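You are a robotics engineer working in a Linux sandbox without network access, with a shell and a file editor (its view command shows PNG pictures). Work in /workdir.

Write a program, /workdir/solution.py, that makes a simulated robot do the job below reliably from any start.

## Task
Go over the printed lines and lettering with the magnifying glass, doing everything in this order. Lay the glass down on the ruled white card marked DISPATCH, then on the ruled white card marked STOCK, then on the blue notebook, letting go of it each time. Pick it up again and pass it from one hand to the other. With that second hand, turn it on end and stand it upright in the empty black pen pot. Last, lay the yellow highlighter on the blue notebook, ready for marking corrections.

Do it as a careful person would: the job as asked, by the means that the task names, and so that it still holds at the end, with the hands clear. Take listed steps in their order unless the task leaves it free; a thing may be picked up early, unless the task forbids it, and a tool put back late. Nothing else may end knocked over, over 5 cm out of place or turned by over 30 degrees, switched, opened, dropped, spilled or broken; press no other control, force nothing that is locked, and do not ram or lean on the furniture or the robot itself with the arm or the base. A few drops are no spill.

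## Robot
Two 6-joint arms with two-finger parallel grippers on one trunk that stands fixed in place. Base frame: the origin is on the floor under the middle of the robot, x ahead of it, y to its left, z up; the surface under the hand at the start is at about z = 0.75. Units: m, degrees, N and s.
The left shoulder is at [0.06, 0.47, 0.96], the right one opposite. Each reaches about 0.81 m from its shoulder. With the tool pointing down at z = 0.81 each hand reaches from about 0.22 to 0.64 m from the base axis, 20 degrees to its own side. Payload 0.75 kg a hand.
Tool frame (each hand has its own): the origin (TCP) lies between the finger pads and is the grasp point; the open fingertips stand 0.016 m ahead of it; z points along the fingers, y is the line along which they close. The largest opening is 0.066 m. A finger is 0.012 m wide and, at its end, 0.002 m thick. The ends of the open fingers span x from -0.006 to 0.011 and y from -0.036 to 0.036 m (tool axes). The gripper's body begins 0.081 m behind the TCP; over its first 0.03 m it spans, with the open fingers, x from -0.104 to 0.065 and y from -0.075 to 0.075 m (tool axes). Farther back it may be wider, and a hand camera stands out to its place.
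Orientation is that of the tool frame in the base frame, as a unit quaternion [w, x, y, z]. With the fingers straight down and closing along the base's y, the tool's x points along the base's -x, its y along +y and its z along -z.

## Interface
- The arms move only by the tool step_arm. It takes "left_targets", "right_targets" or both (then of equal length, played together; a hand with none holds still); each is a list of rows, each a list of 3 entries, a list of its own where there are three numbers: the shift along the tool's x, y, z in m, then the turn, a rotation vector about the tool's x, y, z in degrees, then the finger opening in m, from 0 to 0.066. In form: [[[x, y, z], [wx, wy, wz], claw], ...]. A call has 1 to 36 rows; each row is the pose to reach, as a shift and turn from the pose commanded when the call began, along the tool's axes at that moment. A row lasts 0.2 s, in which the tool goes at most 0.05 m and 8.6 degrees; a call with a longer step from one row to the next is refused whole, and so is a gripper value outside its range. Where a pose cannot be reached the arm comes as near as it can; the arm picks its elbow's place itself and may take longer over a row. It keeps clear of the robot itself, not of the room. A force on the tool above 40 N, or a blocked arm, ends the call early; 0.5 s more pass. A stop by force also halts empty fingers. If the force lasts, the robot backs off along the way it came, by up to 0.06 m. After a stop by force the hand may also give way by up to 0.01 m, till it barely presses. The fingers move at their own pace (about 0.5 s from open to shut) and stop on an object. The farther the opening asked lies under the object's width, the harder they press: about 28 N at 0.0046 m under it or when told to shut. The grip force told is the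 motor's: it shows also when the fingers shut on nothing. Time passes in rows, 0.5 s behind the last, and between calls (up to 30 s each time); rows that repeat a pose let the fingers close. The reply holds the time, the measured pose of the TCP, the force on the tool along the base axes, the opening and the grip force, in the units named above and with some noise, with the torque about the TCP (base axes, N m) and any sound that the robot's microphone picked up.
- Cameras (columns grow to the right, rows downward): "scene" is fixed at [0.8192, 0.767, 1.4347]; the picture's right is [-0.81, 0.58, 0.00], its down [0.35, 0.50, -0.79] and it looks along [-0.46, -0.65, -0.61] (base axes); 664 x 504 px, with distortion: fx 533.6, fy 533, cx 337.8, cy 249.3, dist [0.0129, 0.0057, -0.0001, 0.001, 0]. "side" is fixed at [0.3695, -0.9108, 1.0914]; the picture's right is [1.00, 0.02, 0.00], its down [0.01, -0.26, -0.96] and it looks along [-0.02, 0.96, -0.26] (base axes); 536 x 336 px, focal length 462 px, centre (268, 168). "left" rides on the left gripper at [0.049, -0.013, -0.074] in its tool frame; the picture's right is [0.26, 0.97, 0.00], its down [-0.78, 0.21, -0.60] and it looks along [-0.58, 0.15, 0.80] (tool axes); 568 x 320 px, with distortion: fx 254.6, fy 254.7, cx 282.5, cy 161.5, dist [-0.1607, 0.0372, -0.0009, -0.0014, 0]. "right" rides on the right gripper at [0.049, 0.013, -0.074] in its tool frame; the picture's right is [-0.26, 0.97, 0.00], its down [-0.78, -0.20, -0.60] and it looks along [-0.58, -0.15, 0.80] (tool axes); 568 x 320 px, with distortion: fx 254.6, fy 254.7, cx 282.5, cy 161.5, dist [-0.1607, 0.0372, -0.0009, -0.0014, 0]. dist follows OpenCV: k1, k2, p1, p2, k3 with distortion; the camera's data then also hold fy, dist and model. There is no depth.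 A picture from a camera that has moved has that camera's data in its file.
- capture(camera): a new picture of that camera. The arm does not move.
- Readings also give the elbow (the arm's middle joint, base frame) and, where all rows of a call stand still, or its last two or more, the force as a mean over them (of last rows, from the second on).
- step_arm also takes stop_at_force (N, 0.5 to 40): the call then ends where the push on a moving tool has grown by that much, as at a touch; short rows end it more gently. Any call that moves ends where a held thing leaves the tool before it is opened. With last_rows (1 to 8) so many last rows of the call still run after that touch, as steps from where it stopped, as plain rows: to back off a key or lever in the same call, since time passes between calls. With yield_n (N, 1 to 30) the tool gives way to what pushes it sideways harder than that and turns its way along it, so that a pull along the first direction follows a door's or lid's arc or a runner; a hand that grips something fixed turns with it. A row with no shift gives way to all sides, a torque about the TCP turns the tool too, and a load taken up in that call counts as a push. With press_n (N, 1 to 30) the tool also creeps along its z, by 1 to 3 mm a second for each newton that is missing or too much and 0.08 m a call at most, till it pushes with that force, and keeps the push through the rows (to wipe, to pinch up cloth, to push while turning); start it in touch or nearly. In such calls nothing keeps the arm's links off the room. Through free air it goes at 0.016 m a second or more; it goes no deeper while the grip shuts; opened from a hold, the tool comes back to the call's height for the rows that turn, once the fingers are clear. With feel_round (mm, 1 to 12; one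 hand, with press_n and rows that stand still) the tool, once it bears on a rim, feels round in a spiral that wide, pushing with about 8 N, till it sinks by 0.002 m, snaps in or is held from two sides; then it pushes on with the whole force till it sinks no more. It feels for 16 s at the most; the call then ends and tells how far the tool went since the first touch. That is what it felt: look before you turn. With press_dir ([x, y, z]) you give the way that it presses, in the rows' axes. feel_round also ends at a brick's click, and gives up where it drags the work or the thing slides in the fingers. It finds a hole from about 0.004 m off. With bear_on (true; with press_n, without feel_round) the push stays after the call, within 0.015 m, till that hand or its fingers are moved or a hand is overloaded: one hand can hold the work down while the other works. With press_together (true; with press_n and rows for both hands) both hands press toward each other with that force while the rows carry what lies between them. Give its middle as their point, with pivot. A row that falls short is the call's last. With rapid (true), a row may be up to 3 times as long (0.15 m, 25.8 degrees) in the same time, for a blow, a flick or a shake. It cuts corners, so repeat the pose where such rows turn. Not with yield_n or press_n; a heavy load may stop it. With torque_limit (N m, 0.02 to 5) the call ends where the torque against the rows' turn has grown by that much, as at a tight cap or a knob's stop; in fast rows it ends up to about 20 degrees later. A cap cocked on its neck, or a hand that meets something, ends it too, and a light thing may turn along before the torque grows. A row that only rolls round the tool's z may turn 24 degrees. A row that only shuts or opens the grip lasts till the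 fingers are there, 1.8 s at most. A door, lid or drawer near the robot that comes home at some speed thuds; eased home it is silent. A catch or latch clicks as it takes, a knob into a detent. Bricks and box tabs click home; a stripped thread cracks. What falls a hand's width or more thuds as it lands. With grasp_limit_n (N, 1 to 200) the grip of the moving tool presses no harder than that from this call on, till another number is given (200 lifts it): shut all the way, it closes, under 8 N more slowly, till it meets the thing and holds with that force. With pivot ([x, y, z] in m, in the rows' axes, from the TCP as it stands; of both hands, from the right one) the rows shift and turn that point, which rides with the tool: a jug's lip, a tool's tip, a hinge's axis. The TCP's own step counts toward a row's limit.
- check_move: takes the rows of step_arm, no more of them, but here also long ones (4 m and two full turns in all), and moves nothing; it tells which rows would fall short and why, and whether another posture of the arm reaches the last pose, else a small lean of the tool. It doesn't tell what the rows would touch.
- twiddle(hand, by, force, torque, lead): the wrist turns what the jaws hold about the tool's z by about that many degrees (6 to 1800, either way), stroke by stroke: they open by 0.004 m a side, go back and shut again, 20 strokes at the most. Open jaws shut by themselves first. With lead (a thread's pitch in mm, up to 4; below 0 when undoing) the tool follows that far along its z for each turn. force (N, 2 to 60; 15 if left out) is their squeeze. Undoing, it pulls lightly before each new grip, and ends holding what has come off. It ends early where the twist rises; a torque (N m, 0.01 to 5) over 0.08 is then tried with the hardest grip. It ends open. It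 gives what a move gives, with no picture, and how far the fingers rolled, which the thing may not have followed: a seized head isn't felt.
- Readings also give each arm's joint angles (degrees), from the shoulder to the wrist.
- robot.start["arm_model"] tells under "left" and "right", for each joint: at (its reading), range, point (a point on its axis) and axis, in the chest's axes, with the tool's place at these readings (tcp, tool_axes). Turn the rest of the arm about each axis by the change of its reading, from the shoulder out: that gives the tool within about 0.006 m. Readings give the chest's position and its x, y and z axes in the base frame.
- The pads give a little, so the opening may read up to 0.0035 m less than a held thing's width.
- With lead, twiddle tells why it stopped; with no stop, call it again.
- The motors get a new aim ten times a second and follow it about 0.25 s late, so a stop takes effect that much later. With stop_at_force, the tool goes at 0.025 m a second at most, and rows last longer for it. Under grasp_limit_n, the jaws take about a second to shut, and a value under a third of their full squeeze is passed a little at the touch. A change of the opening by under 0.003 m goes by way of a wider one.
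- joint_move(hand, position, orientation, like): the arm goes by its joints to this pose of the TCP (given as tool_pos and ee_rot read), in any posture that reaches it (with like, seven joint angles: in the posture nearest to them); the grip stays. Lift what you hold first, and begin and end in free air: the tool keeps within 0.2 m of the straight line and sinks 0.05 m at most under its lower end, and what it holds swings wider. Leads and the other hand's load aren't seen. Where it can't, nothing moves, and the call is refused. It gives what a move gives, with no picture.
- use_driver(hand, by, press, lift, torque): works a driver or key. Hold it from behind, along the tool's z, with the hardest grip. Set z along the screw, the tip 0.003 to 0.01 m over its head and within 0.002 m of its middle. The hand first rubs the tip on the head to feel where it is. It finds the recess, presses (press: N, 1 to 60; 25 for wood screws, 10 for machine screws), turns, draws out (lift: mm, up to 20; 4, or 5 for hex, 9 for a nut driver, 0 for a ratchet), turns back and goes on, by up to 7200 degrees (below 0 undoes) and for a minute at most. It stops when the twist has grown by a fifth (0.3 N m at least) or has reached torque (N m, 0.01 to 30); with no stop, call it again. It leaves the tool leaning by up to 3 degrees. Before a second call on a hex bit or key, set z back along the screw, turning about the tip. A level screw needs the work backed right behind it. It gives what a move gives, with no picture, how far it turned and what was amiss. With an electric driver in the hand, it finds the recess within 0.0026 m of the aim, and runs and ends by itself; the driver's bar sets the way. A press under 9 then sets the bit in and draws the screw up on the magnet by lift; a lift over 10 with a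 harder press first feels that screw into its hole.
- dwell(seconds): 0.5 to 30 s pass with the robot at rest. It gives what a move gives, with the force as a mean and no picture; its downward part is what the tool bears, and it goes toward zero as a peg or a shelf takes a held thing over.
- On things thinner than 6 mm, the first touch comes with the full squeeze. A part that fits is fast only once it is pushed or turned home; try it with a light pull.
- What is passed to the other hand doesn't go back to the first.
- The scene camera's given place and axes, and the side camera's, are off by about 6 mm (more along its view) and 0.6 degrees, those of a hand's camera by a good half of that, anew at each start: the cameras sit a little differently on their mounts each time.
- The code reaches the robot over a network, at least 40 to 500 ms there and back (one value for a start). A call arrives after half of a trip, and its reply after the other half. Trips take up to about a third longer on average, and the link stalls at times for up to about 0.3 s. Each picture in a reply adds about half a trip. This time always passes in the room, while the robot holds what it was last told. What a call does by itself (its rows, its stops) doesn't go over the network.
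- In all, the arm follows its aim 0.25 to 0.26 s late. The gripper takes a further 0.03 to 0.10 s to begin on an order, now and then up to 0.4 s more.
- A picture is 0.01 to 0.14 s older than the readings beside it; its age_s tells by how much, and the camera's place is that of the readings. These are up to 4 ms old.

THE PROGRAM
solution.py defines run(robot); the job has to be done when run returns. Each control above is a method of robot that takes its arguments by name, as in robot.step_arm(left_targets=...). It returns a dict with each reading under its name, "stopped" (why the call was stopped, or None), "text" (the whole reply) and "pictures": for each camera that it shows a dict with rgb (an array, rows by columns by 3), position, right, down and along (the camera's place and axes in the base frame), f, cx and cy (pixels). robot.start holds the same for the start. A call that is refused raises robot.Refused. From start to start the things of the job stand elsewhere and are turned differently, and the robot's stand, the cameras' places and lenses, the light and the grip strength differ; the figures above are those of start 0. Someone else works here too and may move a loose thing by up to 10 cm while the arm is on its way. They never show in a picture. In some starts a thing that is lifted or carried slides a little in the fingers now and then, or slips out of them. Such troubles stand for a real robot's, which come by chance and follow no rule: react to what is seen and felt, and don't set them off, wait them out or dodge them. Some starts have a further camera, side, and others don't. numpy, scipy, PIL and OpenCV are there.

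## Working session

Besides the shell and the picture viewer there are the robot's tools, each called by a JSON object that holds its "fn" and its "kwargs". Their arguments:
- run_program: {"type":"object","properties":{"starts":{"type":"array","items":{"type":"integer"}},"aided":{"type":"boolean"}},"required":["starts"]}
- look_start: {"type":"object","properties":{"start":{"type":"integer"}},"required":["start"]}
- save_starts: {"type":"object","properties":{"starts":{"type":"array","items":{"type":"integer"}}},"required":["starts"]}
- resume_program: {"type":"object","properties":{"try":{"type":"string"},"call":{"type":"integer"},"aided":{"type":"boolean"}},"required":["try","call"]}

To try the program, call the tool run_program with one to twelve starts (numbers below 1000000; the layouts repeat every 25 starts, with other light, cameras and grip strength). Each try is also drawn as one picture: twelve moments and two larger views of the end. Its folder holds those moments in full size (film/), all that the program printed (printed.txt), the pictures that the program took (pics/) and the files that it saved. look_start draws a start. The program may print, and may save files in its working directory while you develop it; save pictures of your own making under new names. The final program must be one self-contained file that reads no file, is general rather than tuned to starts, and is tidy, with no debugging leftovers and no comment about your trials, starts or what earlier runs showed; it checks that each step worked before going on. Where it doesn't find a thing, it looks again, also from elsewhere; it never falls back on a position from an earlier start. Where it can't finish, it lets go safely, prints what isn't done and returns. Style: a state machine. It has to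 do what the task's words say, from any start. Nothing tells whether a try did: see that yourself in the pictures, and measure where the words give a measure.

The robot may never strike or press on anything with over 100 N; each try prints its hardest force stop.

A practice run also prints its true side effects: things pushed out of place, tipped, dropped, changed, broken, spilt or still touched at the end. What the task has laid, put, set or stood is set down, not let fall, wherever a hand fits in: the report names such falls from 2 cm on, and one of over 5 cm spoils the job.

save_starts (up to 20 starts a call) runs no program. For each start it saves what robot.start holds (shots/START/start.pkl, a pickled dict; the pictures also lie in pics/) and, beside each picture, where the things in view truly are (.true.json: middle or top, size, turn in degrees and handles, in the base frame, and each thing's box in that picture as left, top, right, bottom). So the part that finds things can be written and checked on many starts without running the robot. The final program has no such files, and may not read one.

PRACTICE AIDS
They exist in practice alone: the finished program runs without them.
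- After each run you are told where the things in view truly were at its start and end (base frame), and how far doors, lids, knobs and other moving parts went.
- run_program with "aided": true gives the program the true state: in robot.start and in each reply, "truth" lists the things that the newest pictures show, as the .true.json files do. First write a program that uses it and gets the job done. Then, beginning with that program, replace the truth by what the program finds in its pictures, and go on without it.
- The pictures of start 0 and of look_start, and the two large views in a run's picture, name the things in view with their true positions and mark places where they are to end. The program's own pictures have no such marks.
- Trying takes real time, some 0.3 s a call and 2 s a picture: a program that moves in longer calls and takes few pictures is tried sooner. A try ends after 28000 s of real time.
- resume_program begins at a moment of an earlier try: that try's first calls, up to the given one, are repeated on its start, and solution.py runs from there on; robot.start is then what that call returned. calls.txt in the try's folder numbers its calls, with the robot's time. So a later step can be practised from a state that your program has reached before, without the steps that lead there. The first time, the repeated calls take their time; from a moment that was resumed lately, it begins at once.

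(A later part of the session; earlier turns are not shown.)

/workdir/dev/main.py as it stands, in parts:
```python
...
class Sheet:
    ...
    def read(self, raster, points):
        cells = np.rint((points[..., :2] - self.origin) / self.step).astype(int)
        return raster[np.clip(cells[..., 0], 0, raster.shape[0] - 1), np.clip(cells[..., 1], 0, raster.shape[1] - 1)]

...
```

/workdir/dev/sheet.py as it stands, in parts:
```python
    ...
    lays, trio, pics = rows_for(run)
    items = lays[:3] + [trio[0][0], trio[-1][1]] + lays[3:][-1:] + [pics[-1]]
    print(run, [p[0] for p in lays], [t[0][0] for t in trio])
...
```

View /workdir/view/s035a.png

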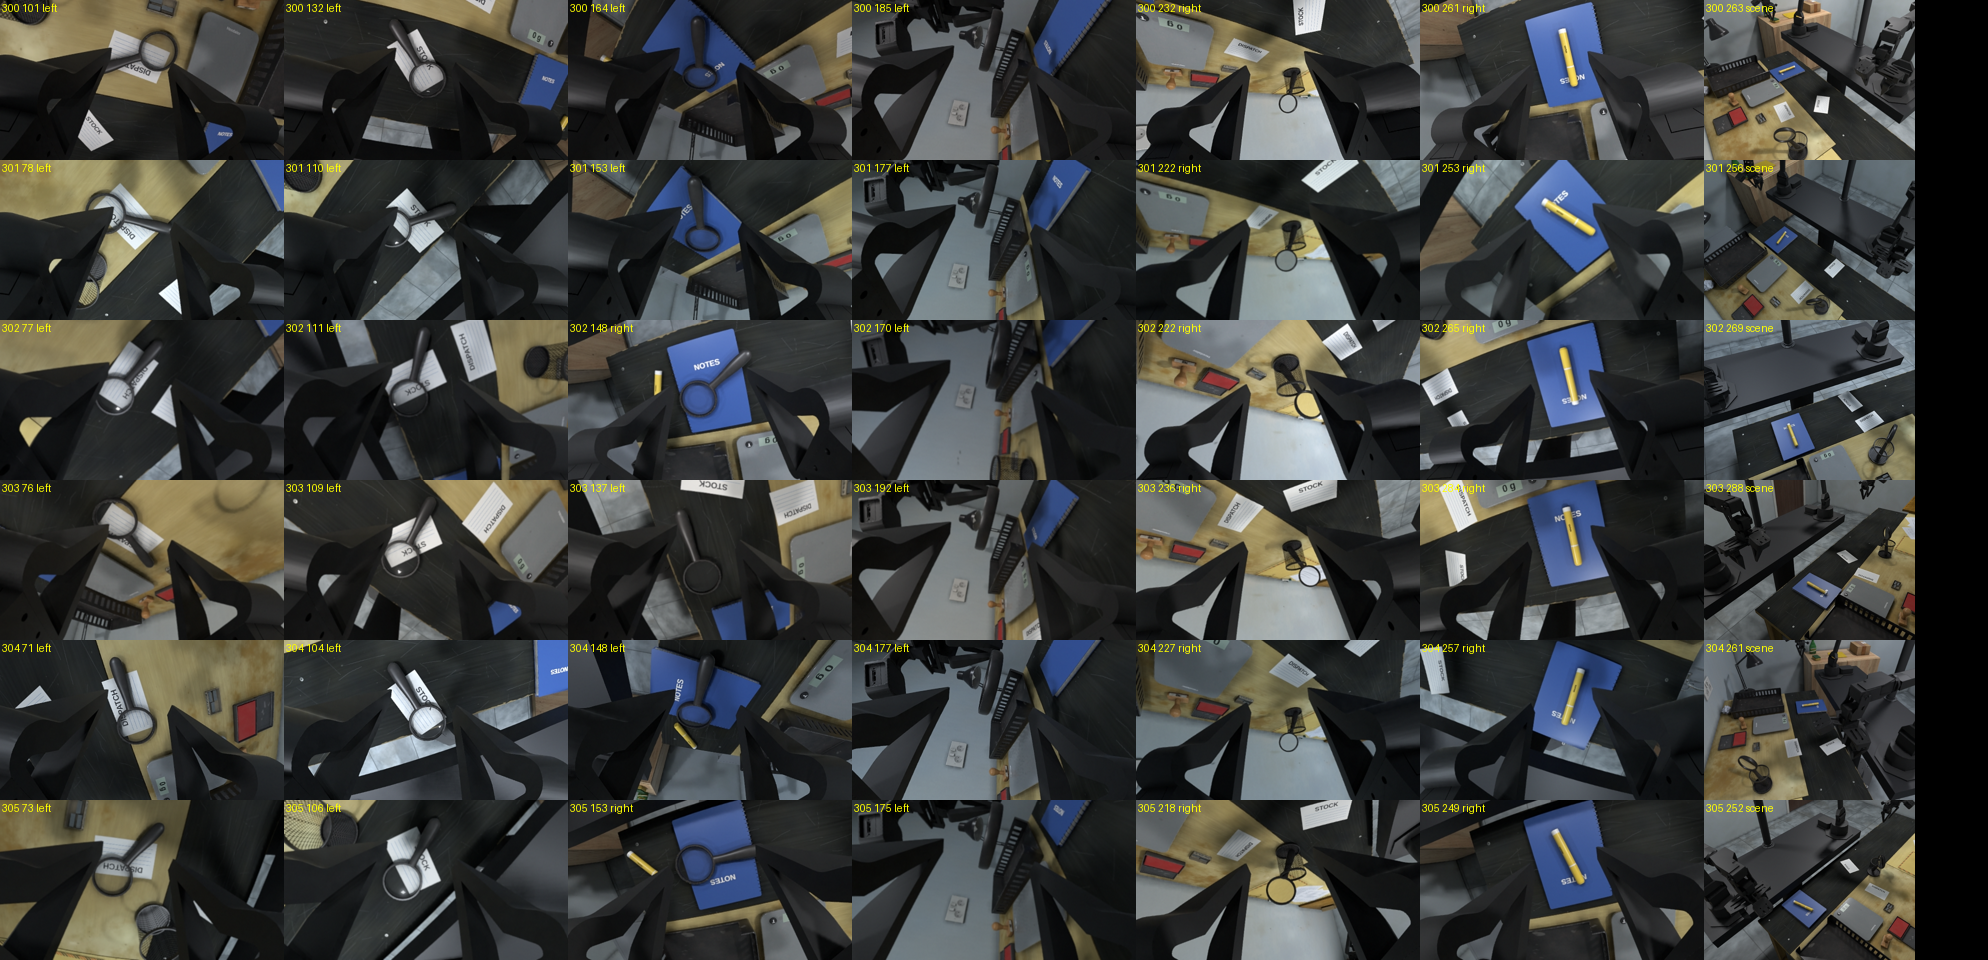

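View /workdir/view/s035b.png

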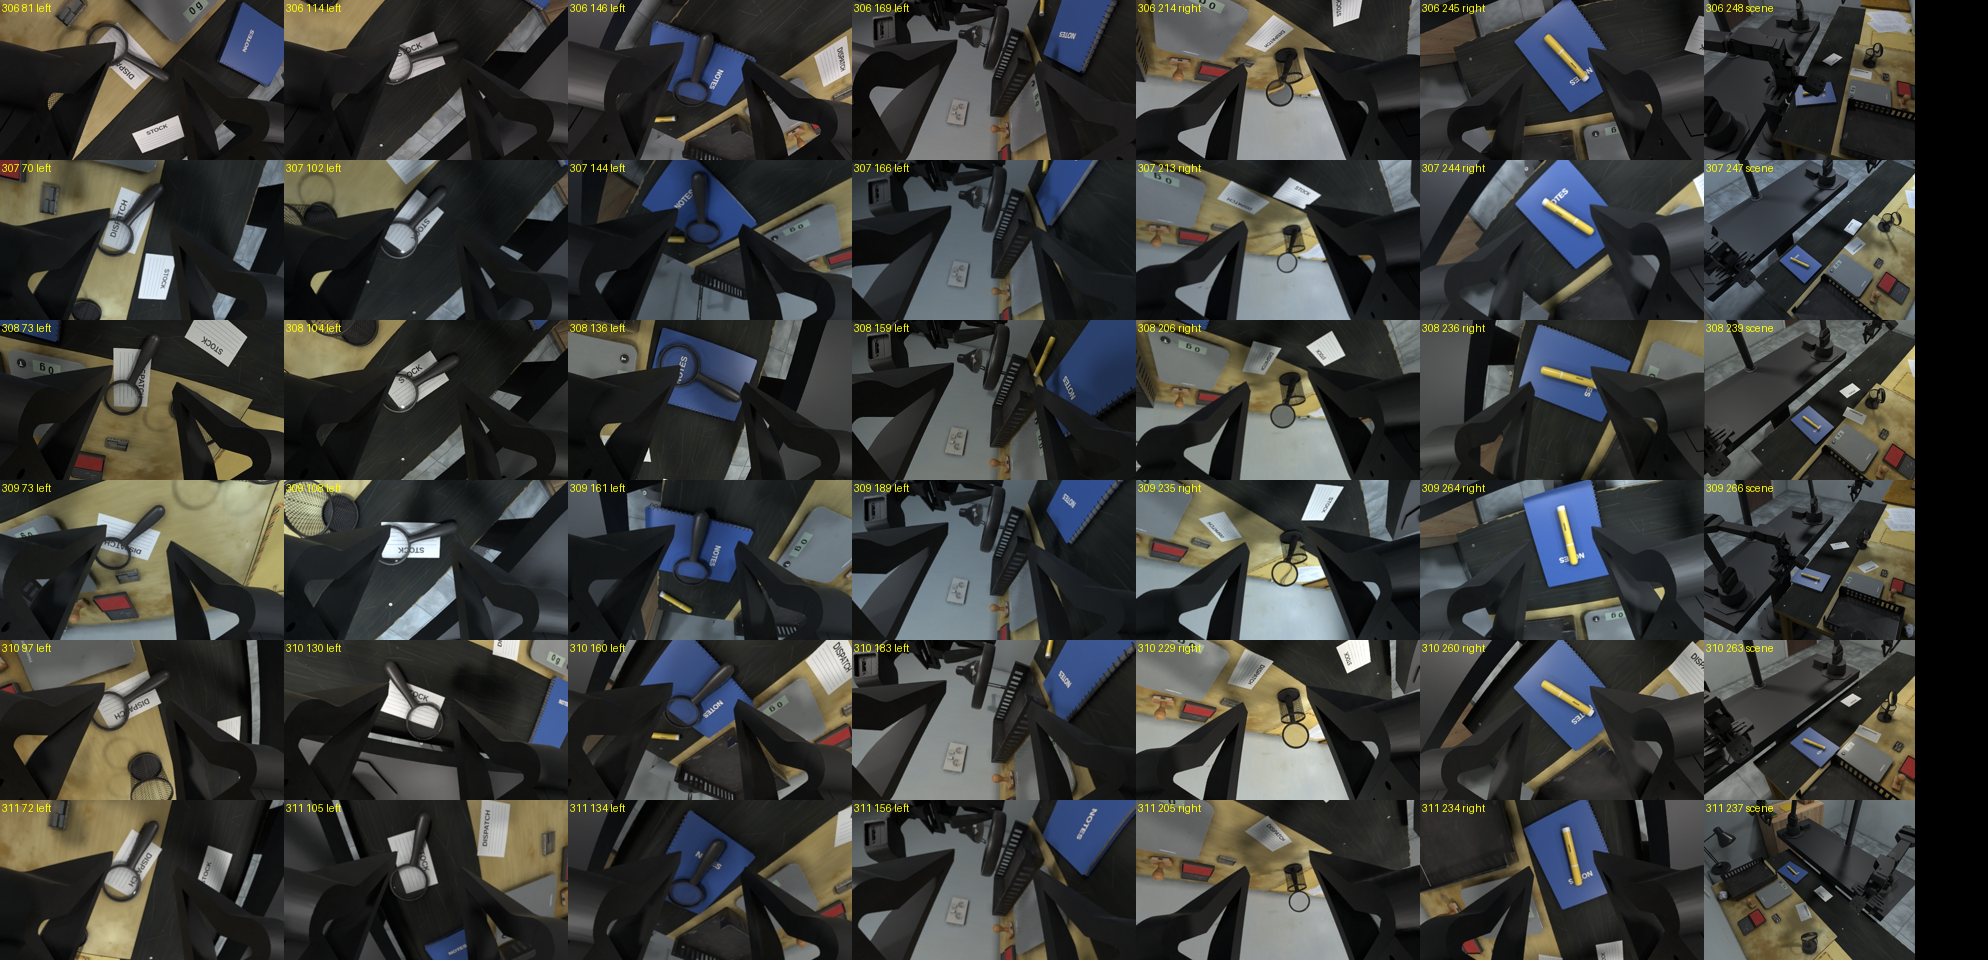

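```bash
cd /workdir; ls runs/035_start309/pics/*.png | sed 's/.*\///' | tr '\n' ' '; python3 - <<'EOF'
from PIL import Image, ImageDraw
import glob, os
fs = ['runs/035_start303/pics/171_*.png'] 
ps = [glob.glob(f)[0] for f in fs]
ps += [p for p in sorted(glob.glob('runs/035_start309/pics/*.png')) if 105 < int(os.path.basename(p)[:3]) < 162]
W,H=426,240
n=len(ps)
sheet=Image.new('RGB',(W*3,H*((n+2)//3)))
for i,p in enumerate(ps):
    im=Image.open(p).convert('RGB'); im.thumbnail((W,H)); ImageDraw.Draw(im).text((2,2),p[14:17]+' '+os.path.basename(p),fill=(255,255,0))
    sheet.paste(im,((i%3)*W,(i//3)*H))
sheet.save('view/s035c.png')
EOF
```

```text
000_left.png 000_right.png 000_scene.png 000_side.png 001_scene.png 007_right.png 009_right.png 012_right.png 015_right.png 017_right.png 021_left.png 024_left.png 026_left.png 029_left.png 031_left.png 034_left.png 035_scene.png 038_left.png 042_left.png 057_left.png 058_scene.png 073_left.png 077_left.png 095_left.png 096_scene.png 108_left.png 112_left.png 128_left.png 132_left.png 147_left.png 148_scene.png 161_left.png 165_right.png 166_scene.png 171_right.png 184_scene.png 189_left.png 190_right.png 201_scene.png 204_left.png 205_right.png 206_scene.png 217_left.png 218_right.png 219_scene.png 234_left.png 235_right.png 236_scene.png 238_right.png 241_right.png 252_right.png 253_scene.png 264_right.png 266_scene.png 
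```

View /workdir/view/s035c.png

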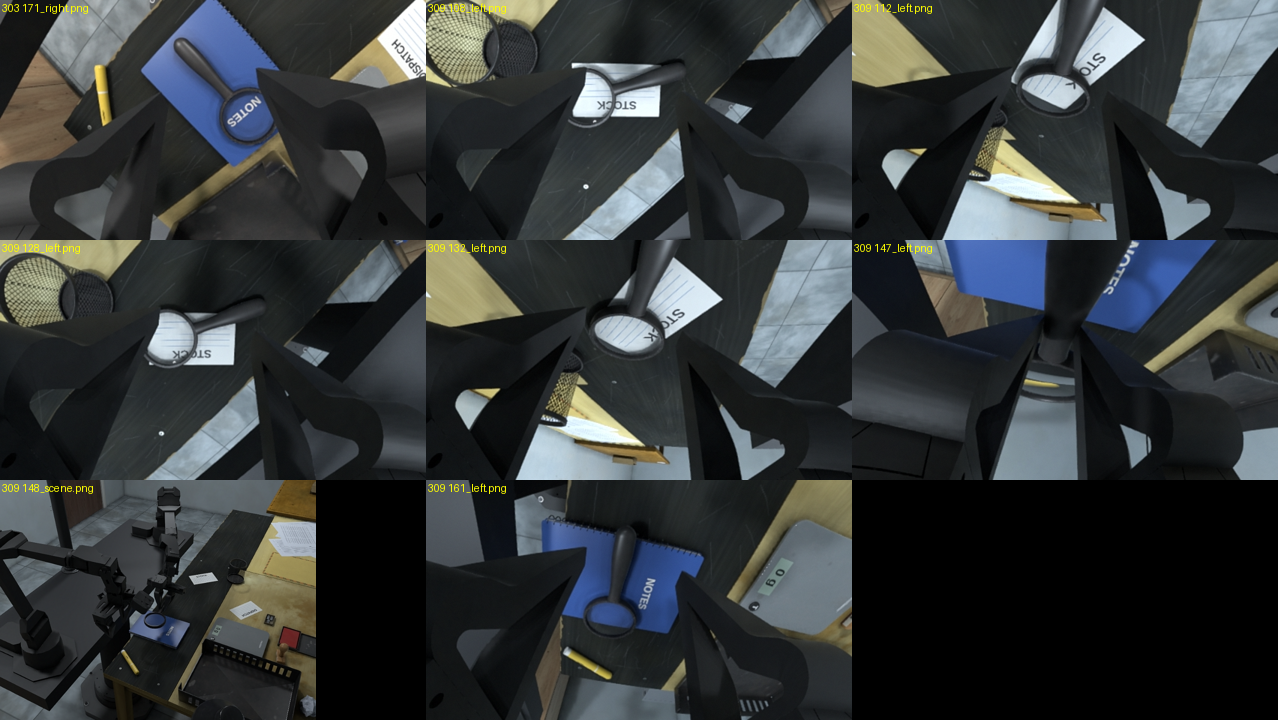

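{"fn": "run_program", "kwargs": {"starts": [313,314,315,316,317,318,319,320,321,322,323,324], "aided": false}}

```text
start 313: the program ran to its end; ended at 384 s after 220 calls; force stops 0; side effects: none; picture: runs/036_start313/film.png
truly, at the start (base frame, m): magnifying glass middle [0.312, 0.075, 0.759], turned -24.0 degrees; dispatch card middle [0.542, 0.136, 0.75], turned -169.0 degrees; index card middle [0.323, 0.199, 0.75], turned 106.0 degrees; notebook middle [0.332, -0.204, 0.756], turned -98.0 degrees; pen pot middle [0.454, 0.283, 0.799], turned -66.0 degrees; highlighter middle [0.411, -0.346, 0.758], turned -156.0 degrees; letter scale tare button middle [0.529, -0.12, 0.769], slid to -0.0 (shut 0.0, open 0.002); letter scale middle [0.615, -0.065, 0.759], turned -90.0 degrees; strip of staples middle [0.697, 0.123, 0.753], turned -90.0 degrees
truly, at the end (base frame, m): magnifying glass middle [0.463, 0.26, 0.842], turned -54.0 degrees; dispatch card middle [0.543, 0.131, 0.75], turned -167.0 degrees; index card middle [0.321, 0.199, 0.75], turned 107.0 degrees; notebook middle [0.335, -0.203, 0.756], turned -98.0 degrees; pen pot middle [0.455, 0.282, 0.799], turned -66.0 degrees; highlighter middle [0.331, -0.208, 0.771], turned 180.0 degrees
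truly, parts that move: letter scale tare button slides from 0 (shut) to 2 (open) mm: -0 at the start, -0 to -0 on the way, -0 at the end
The job is done.

start 314: the program ran to its end; ended at 369 s after 220 calls; force stops 0; side effects: none; picture: runs/036_start314/film.png
truly, at the start (base frame, m): magnifying glass middle [0.311, 0.113, 0.759], turned 62.0 degrees; dispatch card middle [0.467, 0.175, 0.75], turned -32.0 degrees; index card middle [0.319, 0.321, 0.75], turned -179.0 degrees; notebook middle [0.34, -0.12, 0.756], turned -90.0 degrees; pen pot middle [0.481, 0.404, 0.799], turned -73.0 degrees; highlighter middle [0.287, -0.258, 0.758], turned -15.0 degrees; letter scale tare button middle [0.479, -0.07, 0.769], slid to -0.0 (shut 0.0, open 0.002); letter scale middle [0.565, -0.015, 0.759], turned -90.0 degrees
truly, at the end (base frame, m): magnifying glass middle [0.462, 0.421, 0.842], turned 140.0 degrees; dispatch card middle [0.466, 0.171, 0.75], turned -32.0 degrees; index card middle [0.319, 0.321, 0.75], turned -179.0 degrees; notebook middle [0.338, -0.121, 0.756], turned -90.0 degrees; pen pot middle [0.48, 0.405, 0.799], turned -73.0 degrees; highlighter middle [0.332, -0.124, 0.771], turned 1.0 degrees
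truly, parts that move: letter scale tare button slides from 0 (shut) to 2 (open) mm: -0 at the start, -0 to -0 on the way, -0 at the end; second socket switch turns from -7 (shut) to 7 (open) degrees: 7 at the start, 7 to 7 on the way, 7 at the end; socket switch turns from -7 (shut) to 7 (open) degrees: -7 at the start, -7 to -7 on the way, -7 at the end
The job is done.

start 315: the program ran to its end; ended at 442 s after 214 calls; force stops 0; side effects: none; picture: runs/036_start315/film.png
truly, at the start (base frame, m): magnifying glass middle [0.279, 0.083, 0.759], turned 142.0 degrees; dispatch card middle [0.498, 0.31, 0.75], turned 95.0 degrees; index card middle [0.299, 0.29, 0.75], turned 1.0 degrees; notebook middle [0.305, -0.118, 0.756], turned 87.0 degrees; pen pot middle [0.614, 0.284, 0.799], turned 93.0 degrees; highlighter middle [0.278, -0.316, 0.758], turned -51.0 degrees; letter scale tare button middle [0.479, -0.07, 0.769], slid to -0.0 (shut 0.0, open 0.002); letter scale middle [0.565, -0.015, 0.759], turned -90.0 degrees; strip of staples middle [0.652, 0.147, 0.753], turned -90.0 degrees
truly, at the end (base frame, m): magnifying glass middle [0.616, 0.285, 0.849], turned -141.0 degrees; dispatch card middle [0.498, 0.31, 0.75], turned 95.0 degrees; index card middle [0.299, 0.29, 0.75], turned 0.0 degrees; notebook middle [0.314, -0.116, 0.756], turned 86.0 degrees; pen pot middle [0.614, 0.284, 0.799], turned 94.0 degrees; highlighter middle [0.321, -0.117, 0.771], turned -15.0 degrees
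truly, parts that move: letter scale tare button slides from 0 (shut) to 2 (open) mm: -0 at the start, -0 to -0 on the way, -0 at the end
The job is done.

start 316: the program ran to its end; ended at 446 s after 234 calls; force stops 0; side effects: none; picture: runs/036_start316/film.png
truly, at the start (base frame, m): magnifying glass middle [0.437, 0.078, 0.759], turned 103.0 degrees; dispatch card middle [0.59, 0.159, 0.75], turned 163.0 degrees; index card middle [0.32, 0.068, 0.75], turned -102.0 degrees; notebook middle [0.419, -0.17, 0.756], turned -107.0 degrees; pen pot middle [0.536, 0.353, 0.799], turned 56.0 degrees; highlighter middle [0.392, -0.359, 0.758], turned -152.0 degrees; letter scale tare button middle [0.579, -0.12, 0.769], slid to -0.0 (shut 0.0, open 0.002); letter scale middle [0.665, -0.065, 0.759], turned -90.0 degrees
truly, at the end (base frame, m): magnifying glass middle [0.514, 0.366, 0.841], turned 133.0 degrees; dispatch card middle [0.59, 0.159, 0.75], turned 163.0 degrees; index card middle [0.319, 0.068, 0.75], turned -101.0 degrees; notebook middle [0.419, -0.172, 0.756], turned -107.0 degrees; pen pot middle [0.535, 0.354, 0.799], turned 56.0 degrees; highlighter middle [0.414, -0.175, 0.771], turned 165.0 degrees
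truly, parts that move: letter scale tare button slides from 0 (shut) to 2 (open) mm: -0 at the start, -0 to -0 on the way, -0 at the end
Setback: the left hand closed to 0.000 m, which is not the glass
The job is done.

start 317: the program ran to its end; ended at 502 s after 232 calls; force stops 0; side effects: none; picture: runs/036_start317/film.png
truly, at the start (base frame, m): magnifying glass middle [0.302, 0.041, 0.759], turned 179.0 degrees; dispatch card middle [0.611, 0.199, 0.75], turned -82.0 degrees; index card middle [0.325, 0.229, 0.75], turned 162.0 degrees; notebook middle [0.368, -0.137, 0.756], turned -75.0 degrees; pen pot middle [0.508, 0.363, 0.799], turned 0.0 degrees; highlighter middle [0.395, -0.317, 0.758], turned -62.0 degrees; letter scale tare button middle [0.529, -0.07, 0.769], slid to -0.0 (shut 0.0, open 0.002); letter scale middle [0.615, -0.015, 0.759], turned -90.0 degrees
truly, at the end (base frame, m): magnifying glass middle [0.516, 0.341, 0.841], turned -70.0 degrees; dispatch card middle [0.611, 0.199, 0.75], turned -82.0 degrees; index card middle [0.325, 0.229, 0.75], turned 162.0 degrees; notebook middle [0.37, -0.126, 0.756], turned -75.0 degrees; pen pot middle [0.508, 0.363, 0.799], turned 0.0 degrees; highlighter middle [0.377, -0.124, 0.771], turned 0.0 degrees
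truly, parts that move: letter scale tare button slides from 0 (shut) to 2 (open) mm: -0 at the start, -0 to -0 on the way, -0 at the end
The job is done.

start 318: the program ran to its end; ended at 431 s after 264 calls; force stops 0; side effects: none; picture: runs/036_start318/film.png
truly, at the start (base frame, m): magnifying glass middle [0.431, 0.172, 0.759], turned -131.0 degrees; dispatch card middle [0.653, 0.155, 0.75], turned 22.0 degrees; index card middle [0.458, 0.282, 0.75], turned -172.0 degrees; notebook middle [0.44, -0.12, 0.756], turned -90.0 degrees; pen pot middle [0.738, 0.313, 0.799], turned 50.0 degrees; highlighter middle [0.327, -0.261, 0.758], turned 2.0 degrees; letter scale tare button middle [0.579, -0.07, 0.769], slid to -0.0 (shut 0.0, open 0.002); letter scale middle [0.665, -0.015, 0.759], turned -90.0 degrees
truly, at the end (base frame, m): magnifying glass middle [0.719, 0.328, 0.841], turned 127.0 degrees; dispatch card middle [0.651, 0.152, 0.75], turned 21.0 degrees; index card middle [0.458, 0.282, 0.75], turned -172.0 degrees; notebook middle [0.44, -0.12, 0.756], turned -90.0 degrees; pen pot middle [0.738, 0.313, 0.799], turned 49.0 degrees; highlighter middle [0.436, -0.123, 0.771], turned 1.0 degrees
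truly, parts that move: letter scale tare button slides from 0 (shut) to 2 (open) mm: -0 at the start, -0 to -0 on the way, -0 at the end
Setback: the left hand closed to 0.000 m, which is not the glass
The job is done.

start 319: the program ran to its end; ended at 384 s after 225 calls; force stops 0; side effects: none; picture: runs/036_start319/film.png
truly, at the start (base frame, m): magnifying glass middle [0.32, 0.153, 0.759], turned -3.0 degrees; dispatch card middle [0.507, 0.225, 0.75], turned -172.0 degrees; index card middle [0.277, 0.356, 0.75], turned -86.0 degrees; notebook middle [0.369, -0.095, 0.756], turned -100.0 degrees; pen pot middle [0.555, 0.457, 0.799], turned -61.0 degrees; highlighter middle [0.337, -0.278, 0.758], turned 168.0 degrees; letter scale tare button middle [0.529, -0.02, 0.769], slid to -0.0 (shut 0.0, open 0.002)
truly, at the end (base frame, m): magnifying glass middle [0.57, 0.438, 0.841], turned -48.0 degrees; dispatch card middle [0.507, 0.225, 0.75], turned -172.0 degrees; index card middle [0.277, 0.356, 0.75], turned -86.0 degrees; notebook middle [0.369, -0.095, 0.756], turned -100.0 degrees; pen pot middle [0.556, 0.456, 0.799], turned -61.0 degrees; highlighter middle [0.364, -0.095, 0.771], turned 166.0 degrees
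truly, parts that move: letter scale tare button slides from 0 (shut) to 2 (open) mm: -0 at the start, -0 to -0 on the way, -0 at the end
Setback: the glass slipped out of the left hand
The job is done.

start 320: the program ran to its end; ended at 438 s after 209 calls; force stops 0; side effects: none; picture: runs/036_start320/film.png
truly, at the start (base frame, m): magnifying glass middle [0.365, 0.116, 0.759], turned -86.0 degrees; dispatch card middle [0.45, 0.19, 0.75], turned -90.0 degrees; index card middle [0.291, 0.351, 0.75], turned 103.0 degrees; notebook middle [0.34, -0.12, 0.756], turned -90.0 degrees; pen pot middle [0.496, 0.4, 0.799], turned 112.0 degrees; highlighter middle [0.28, -0.232, 0.758], turned 169.0 degrees; letter scale tare button middle [0.479, -0.07, 0.769], slid to -0.0 (shut 0.0, open 0.002); letter scale middle [0.565, -0.015, 0.759], turned -90.0 degrees
truly, at the end (base frame, m): magnifying glass middle [0.475, 0.414, 0.842], turned 142.0 degrees; dispatch card middle [0.444, 0.19, 0.75], turned -90.0 degrees; index card middle [0.292, 0.351, 0.75], turned 103.0 degrees; notebook middle [0.341, -0.117, 0.756], turned -90.0 degrees; pen pot middle [0.494, 0.4, 0.799], turned 111.0 degrees; highlighter middle [0.332, -0.123, 0.771], turned -180.0 degrees
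truly, parts that move: letter scale tare button slides from 0 (shut) to 2 (open) mm: -0 at the start, -0 to -0 on the way, -0 at the end
The job is done.

start 321: the program ran to its end; ended at 385 s after 227 calls; force stops 0; side effects: none; picture: runs/036_start321/film.png
truly, at the start (base frame, m): magnifying glass middle [0.343, 0.093, 0.759], turned -2.0 degrees; dispatch card middle [0.403, 0.25, 0.75], turned 85.0 degrees; index card middle [0.261, 0.203, 0.75], turned -93.0 degrees; notebook middle [0.314, -0.147, 0.756], turned 81.0 degrees; pen pot middle [0.571, 0.305, 0.799], turned -162.0 degrees; highlighter middle [0.402, -0.316, 0.758], turned -51.0 degrees; letter scale tare button middle [0.529, -0.07, 0.769], slid to -0.0 (shut 0.0, open 0.002); letter scale middle [0.615, -0.015, 0.759], turned -90.0 degrees
truly, at the end (base frame, m): magnifying glass middle [0.553, 0.32, 0.842], turned 143.0 degrees; dispatch card middle [0.405, 0.249, 0.75], turned 87.0 degrees; index card middle [0.261, 0.203, 0.75], turned -93.0 degrees; notebook middle [0.314, -0.147, 0.756], turned 81.0 degrees; pen pot middle [0.571, 0.305, 0.799], turned -162.0 degrees; highlighter middle [0.316, -0.147, 0.771], turned -60.0 degrees
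truly, parts that move: letter scale tare button slides from 0 (shut) to 2 (open) mm: -0 at the start, -0 to -0 on the way, -0 at the end
The job is done.

start 322: the program ran to its end; ended at 411 s after 237 calls; force stops 0; side effects: none; picture: runs/036_start322/film.png
truly, at the start (base frame, m): magnifying glass middle [0.401, 0.053, 0.759], turned 147.0 degrees; dispatch card middle [0.623, 0.247, 0.75], turned 1.0 degrees; index card middle [0.439, 0.298, 0.75], turned -58.0 degrees; notebook middle [0.386, -0.153, 0.756], turned -83.0 degrees; pen pot middle [0.6, 0.377, 0.799], turned -179.0 degrees; highlighter middle [0.352, -0.301, 0.758], turned 25.0 degrees; letter scale tare button middle [0.579, -0.12, 0.769], slid to -0.0 (shut 0.0, open 0.002); letter scale middle [0.665, -0.065, 0.759], turned -90.0 degrees
truly, at the end (base frame, m): magnifying glass middle [0.577, 0.38, 0.842], turned 156.0 degrees; dispatch card middle [0.624, 0.245, 0.75], turned 0.0 degrees; index card middle [0.44, 0.298, 0.75], turned -57.0 degrees; notebook middle [0.386, -0.153, 0.756], turned -83.0 degrees; pen pot middle [0.6, 0.377, 0.799], turned -179.0 degrees; highlighter middle [0.383, -0.158, 0.771], turned 16.0 degrees
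truly, parts that move: letter scale tare button slides from 0 (shut) to 2 (open) mm: -0 at the start, -0 to -0 on the way, -0 at the end
Setback: the glass slipped out of the left hand
The job is done.

start 323: the program ran to its end; ended at 386 s after 215 calls; force stops 0; side effects: none; picture: runs/036_start323/film.png
truly, at the start (base frame, m): magnifying glass middle [0.352, 0.135, 0.759], turned -165.0 degrees; dispatch card middle [0.588, 0.282, 0.75], turned -74.0 degrees; index card middle [0.332, 0.363, 0.75], turned 124.0 degrees; notebook middle [0.398, -0.085, 0.756], turned 65.0 degrees; pen pot middle [0.598, 0.462, 0.799], turned 136.0 degrees; highlighter middle [0.368, -0.275, 0.758], turned 170.0 degrees; letter scale tare button middle [0.579, -0.02, 0.769], slid to -0.0 (shut 0.0, open 0.002)
truly, at the end (base frame, m): magnifying glass middle [0.621, 0.454, 0.842], turned -31.0 degrees; dispatch card middle [0.588, 0.282, 0.75], turned -73.0 degrees; index card middle [0.332, 0.363, 0.75], turned 124.0 degrees; notebook middle [0.398, -0.085, 0.756], turned 65.0 degrees; pen pot middle [0.599, 0.461, 0.799], turned 136.0 degrees; highlighter middle [0.401, -0.086, 0.771], turned 151.0 degrees
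truly, parts that move: letter scale tare button slides from 0 (shut) to 2 (open) mm: -0 at the start, -0 to -0 on the way, -0 at the end
The job is done.

start 324: the program ran to its end; ended at 382 s after 218 calls; force stops 0; side effects: none; picture: runs/036_start324/film.png
truly, at the start (base frame, m): magnifying glass middle [0.351, 0.06, 0.759], turned 172.0 degrees; dispatch card middle [0.491, 0.264, 0.75], turned -126.0 degrees; index card middle [0.284, 0.244, 0.75], turned -72.0 degrees; notebook middle [0.39, -0.17, 0.756], turned -90.0 degrees; pen pot middle [0.652, 0.267, 0.799], turned 143.0 degrees; highlighter middle [0.29, -0.293, 0.758], turned 23.0 degrees; letter scale tare button middle [0.529, -0.12, 0.769], slid to -0.0 (shut 0.0, open 0.002)
truly, at the end (base frame, m): magnifying glass middle [0.668, 0.25, 0.841], turned -53.0 degrees; dispatch card middle [0.489, 0.264, 0.75], turned -126.0 degrees; index card middle [0.285, 0.243, 0.75], turned -72.0 degrees; notebook middle [0.39, -0.162, 0.756], turned -90.0 degrees; pen pot middle [0.652, 0.267, 0.799], turned 143.0 degrees; highlighter middle [0.383, -0.159, 0.771], turned 0.0 degrees
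truly, parts that move: letter scale tare button slides from 0 (shut) to 2 (open) mm: -0 at the start, -0 to -0 on the way, -0 at the end
The job is done.
```

```bash
cd /workdir; python3 - <<'EOF'
import re
s=open('dev/sheet.py').read()
s=s.replace("items = lays[:3] + [trio[0][0], trio[-1][1]] + lays[3:][-1:] + [pics[-1]]",
 "early = [p for p in lays if p[0] < trio[0][0][0]]\n    items = early[:2] + early[-1:] + [trio[0][0], trio[-1][1]] + lays[-1:] + [pics[-1]]")
open('dev/sheet.py','w').write(s)
EOF
python3 dev/sheet.py view/s036a.png runs/036_start31[3-8]; python3 dev/sheet.py view/s036b.png runs/036_start319 runs/036_start32[0-4]
```

```text
runs/036_start313 [73, 108, 149, 247] [171, 186, 198, 214]
runs/036_start314 [69, 102, 143, 246] [171, 186, 199, 216]
runs/036_start315 [74, 106, 137, 241] [161, 176, 191, 209]
runs/036_start316 [98, 134, 165, 261] [184, 199, 212, 229]
runs/036_start317 [78, 112, 154, 261] [179, 195, 202, 212, 229]
runs/036_start318 [105, 139, 192, 292] [212, 228, 239, 257]
runs/036_start319 [70, 104, 152, 252] [174, 190, 202, 219]
runs/036_start320 [74, 106, 138, 236] [161, 174, 189, 206]
runs/036_start321 [69, 104, 146, 252] [173, 187, 193, 204, 221]
runs/036_start322 [72, 105, 165, 265] [188, 203, 216, 234]
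runs/036_start323 [71, 105, 140, 240] [161, 176, 182, 191, 208]
runs/036_start324 [71, 102, 147, 244] [169, 183, 196, 213]
```

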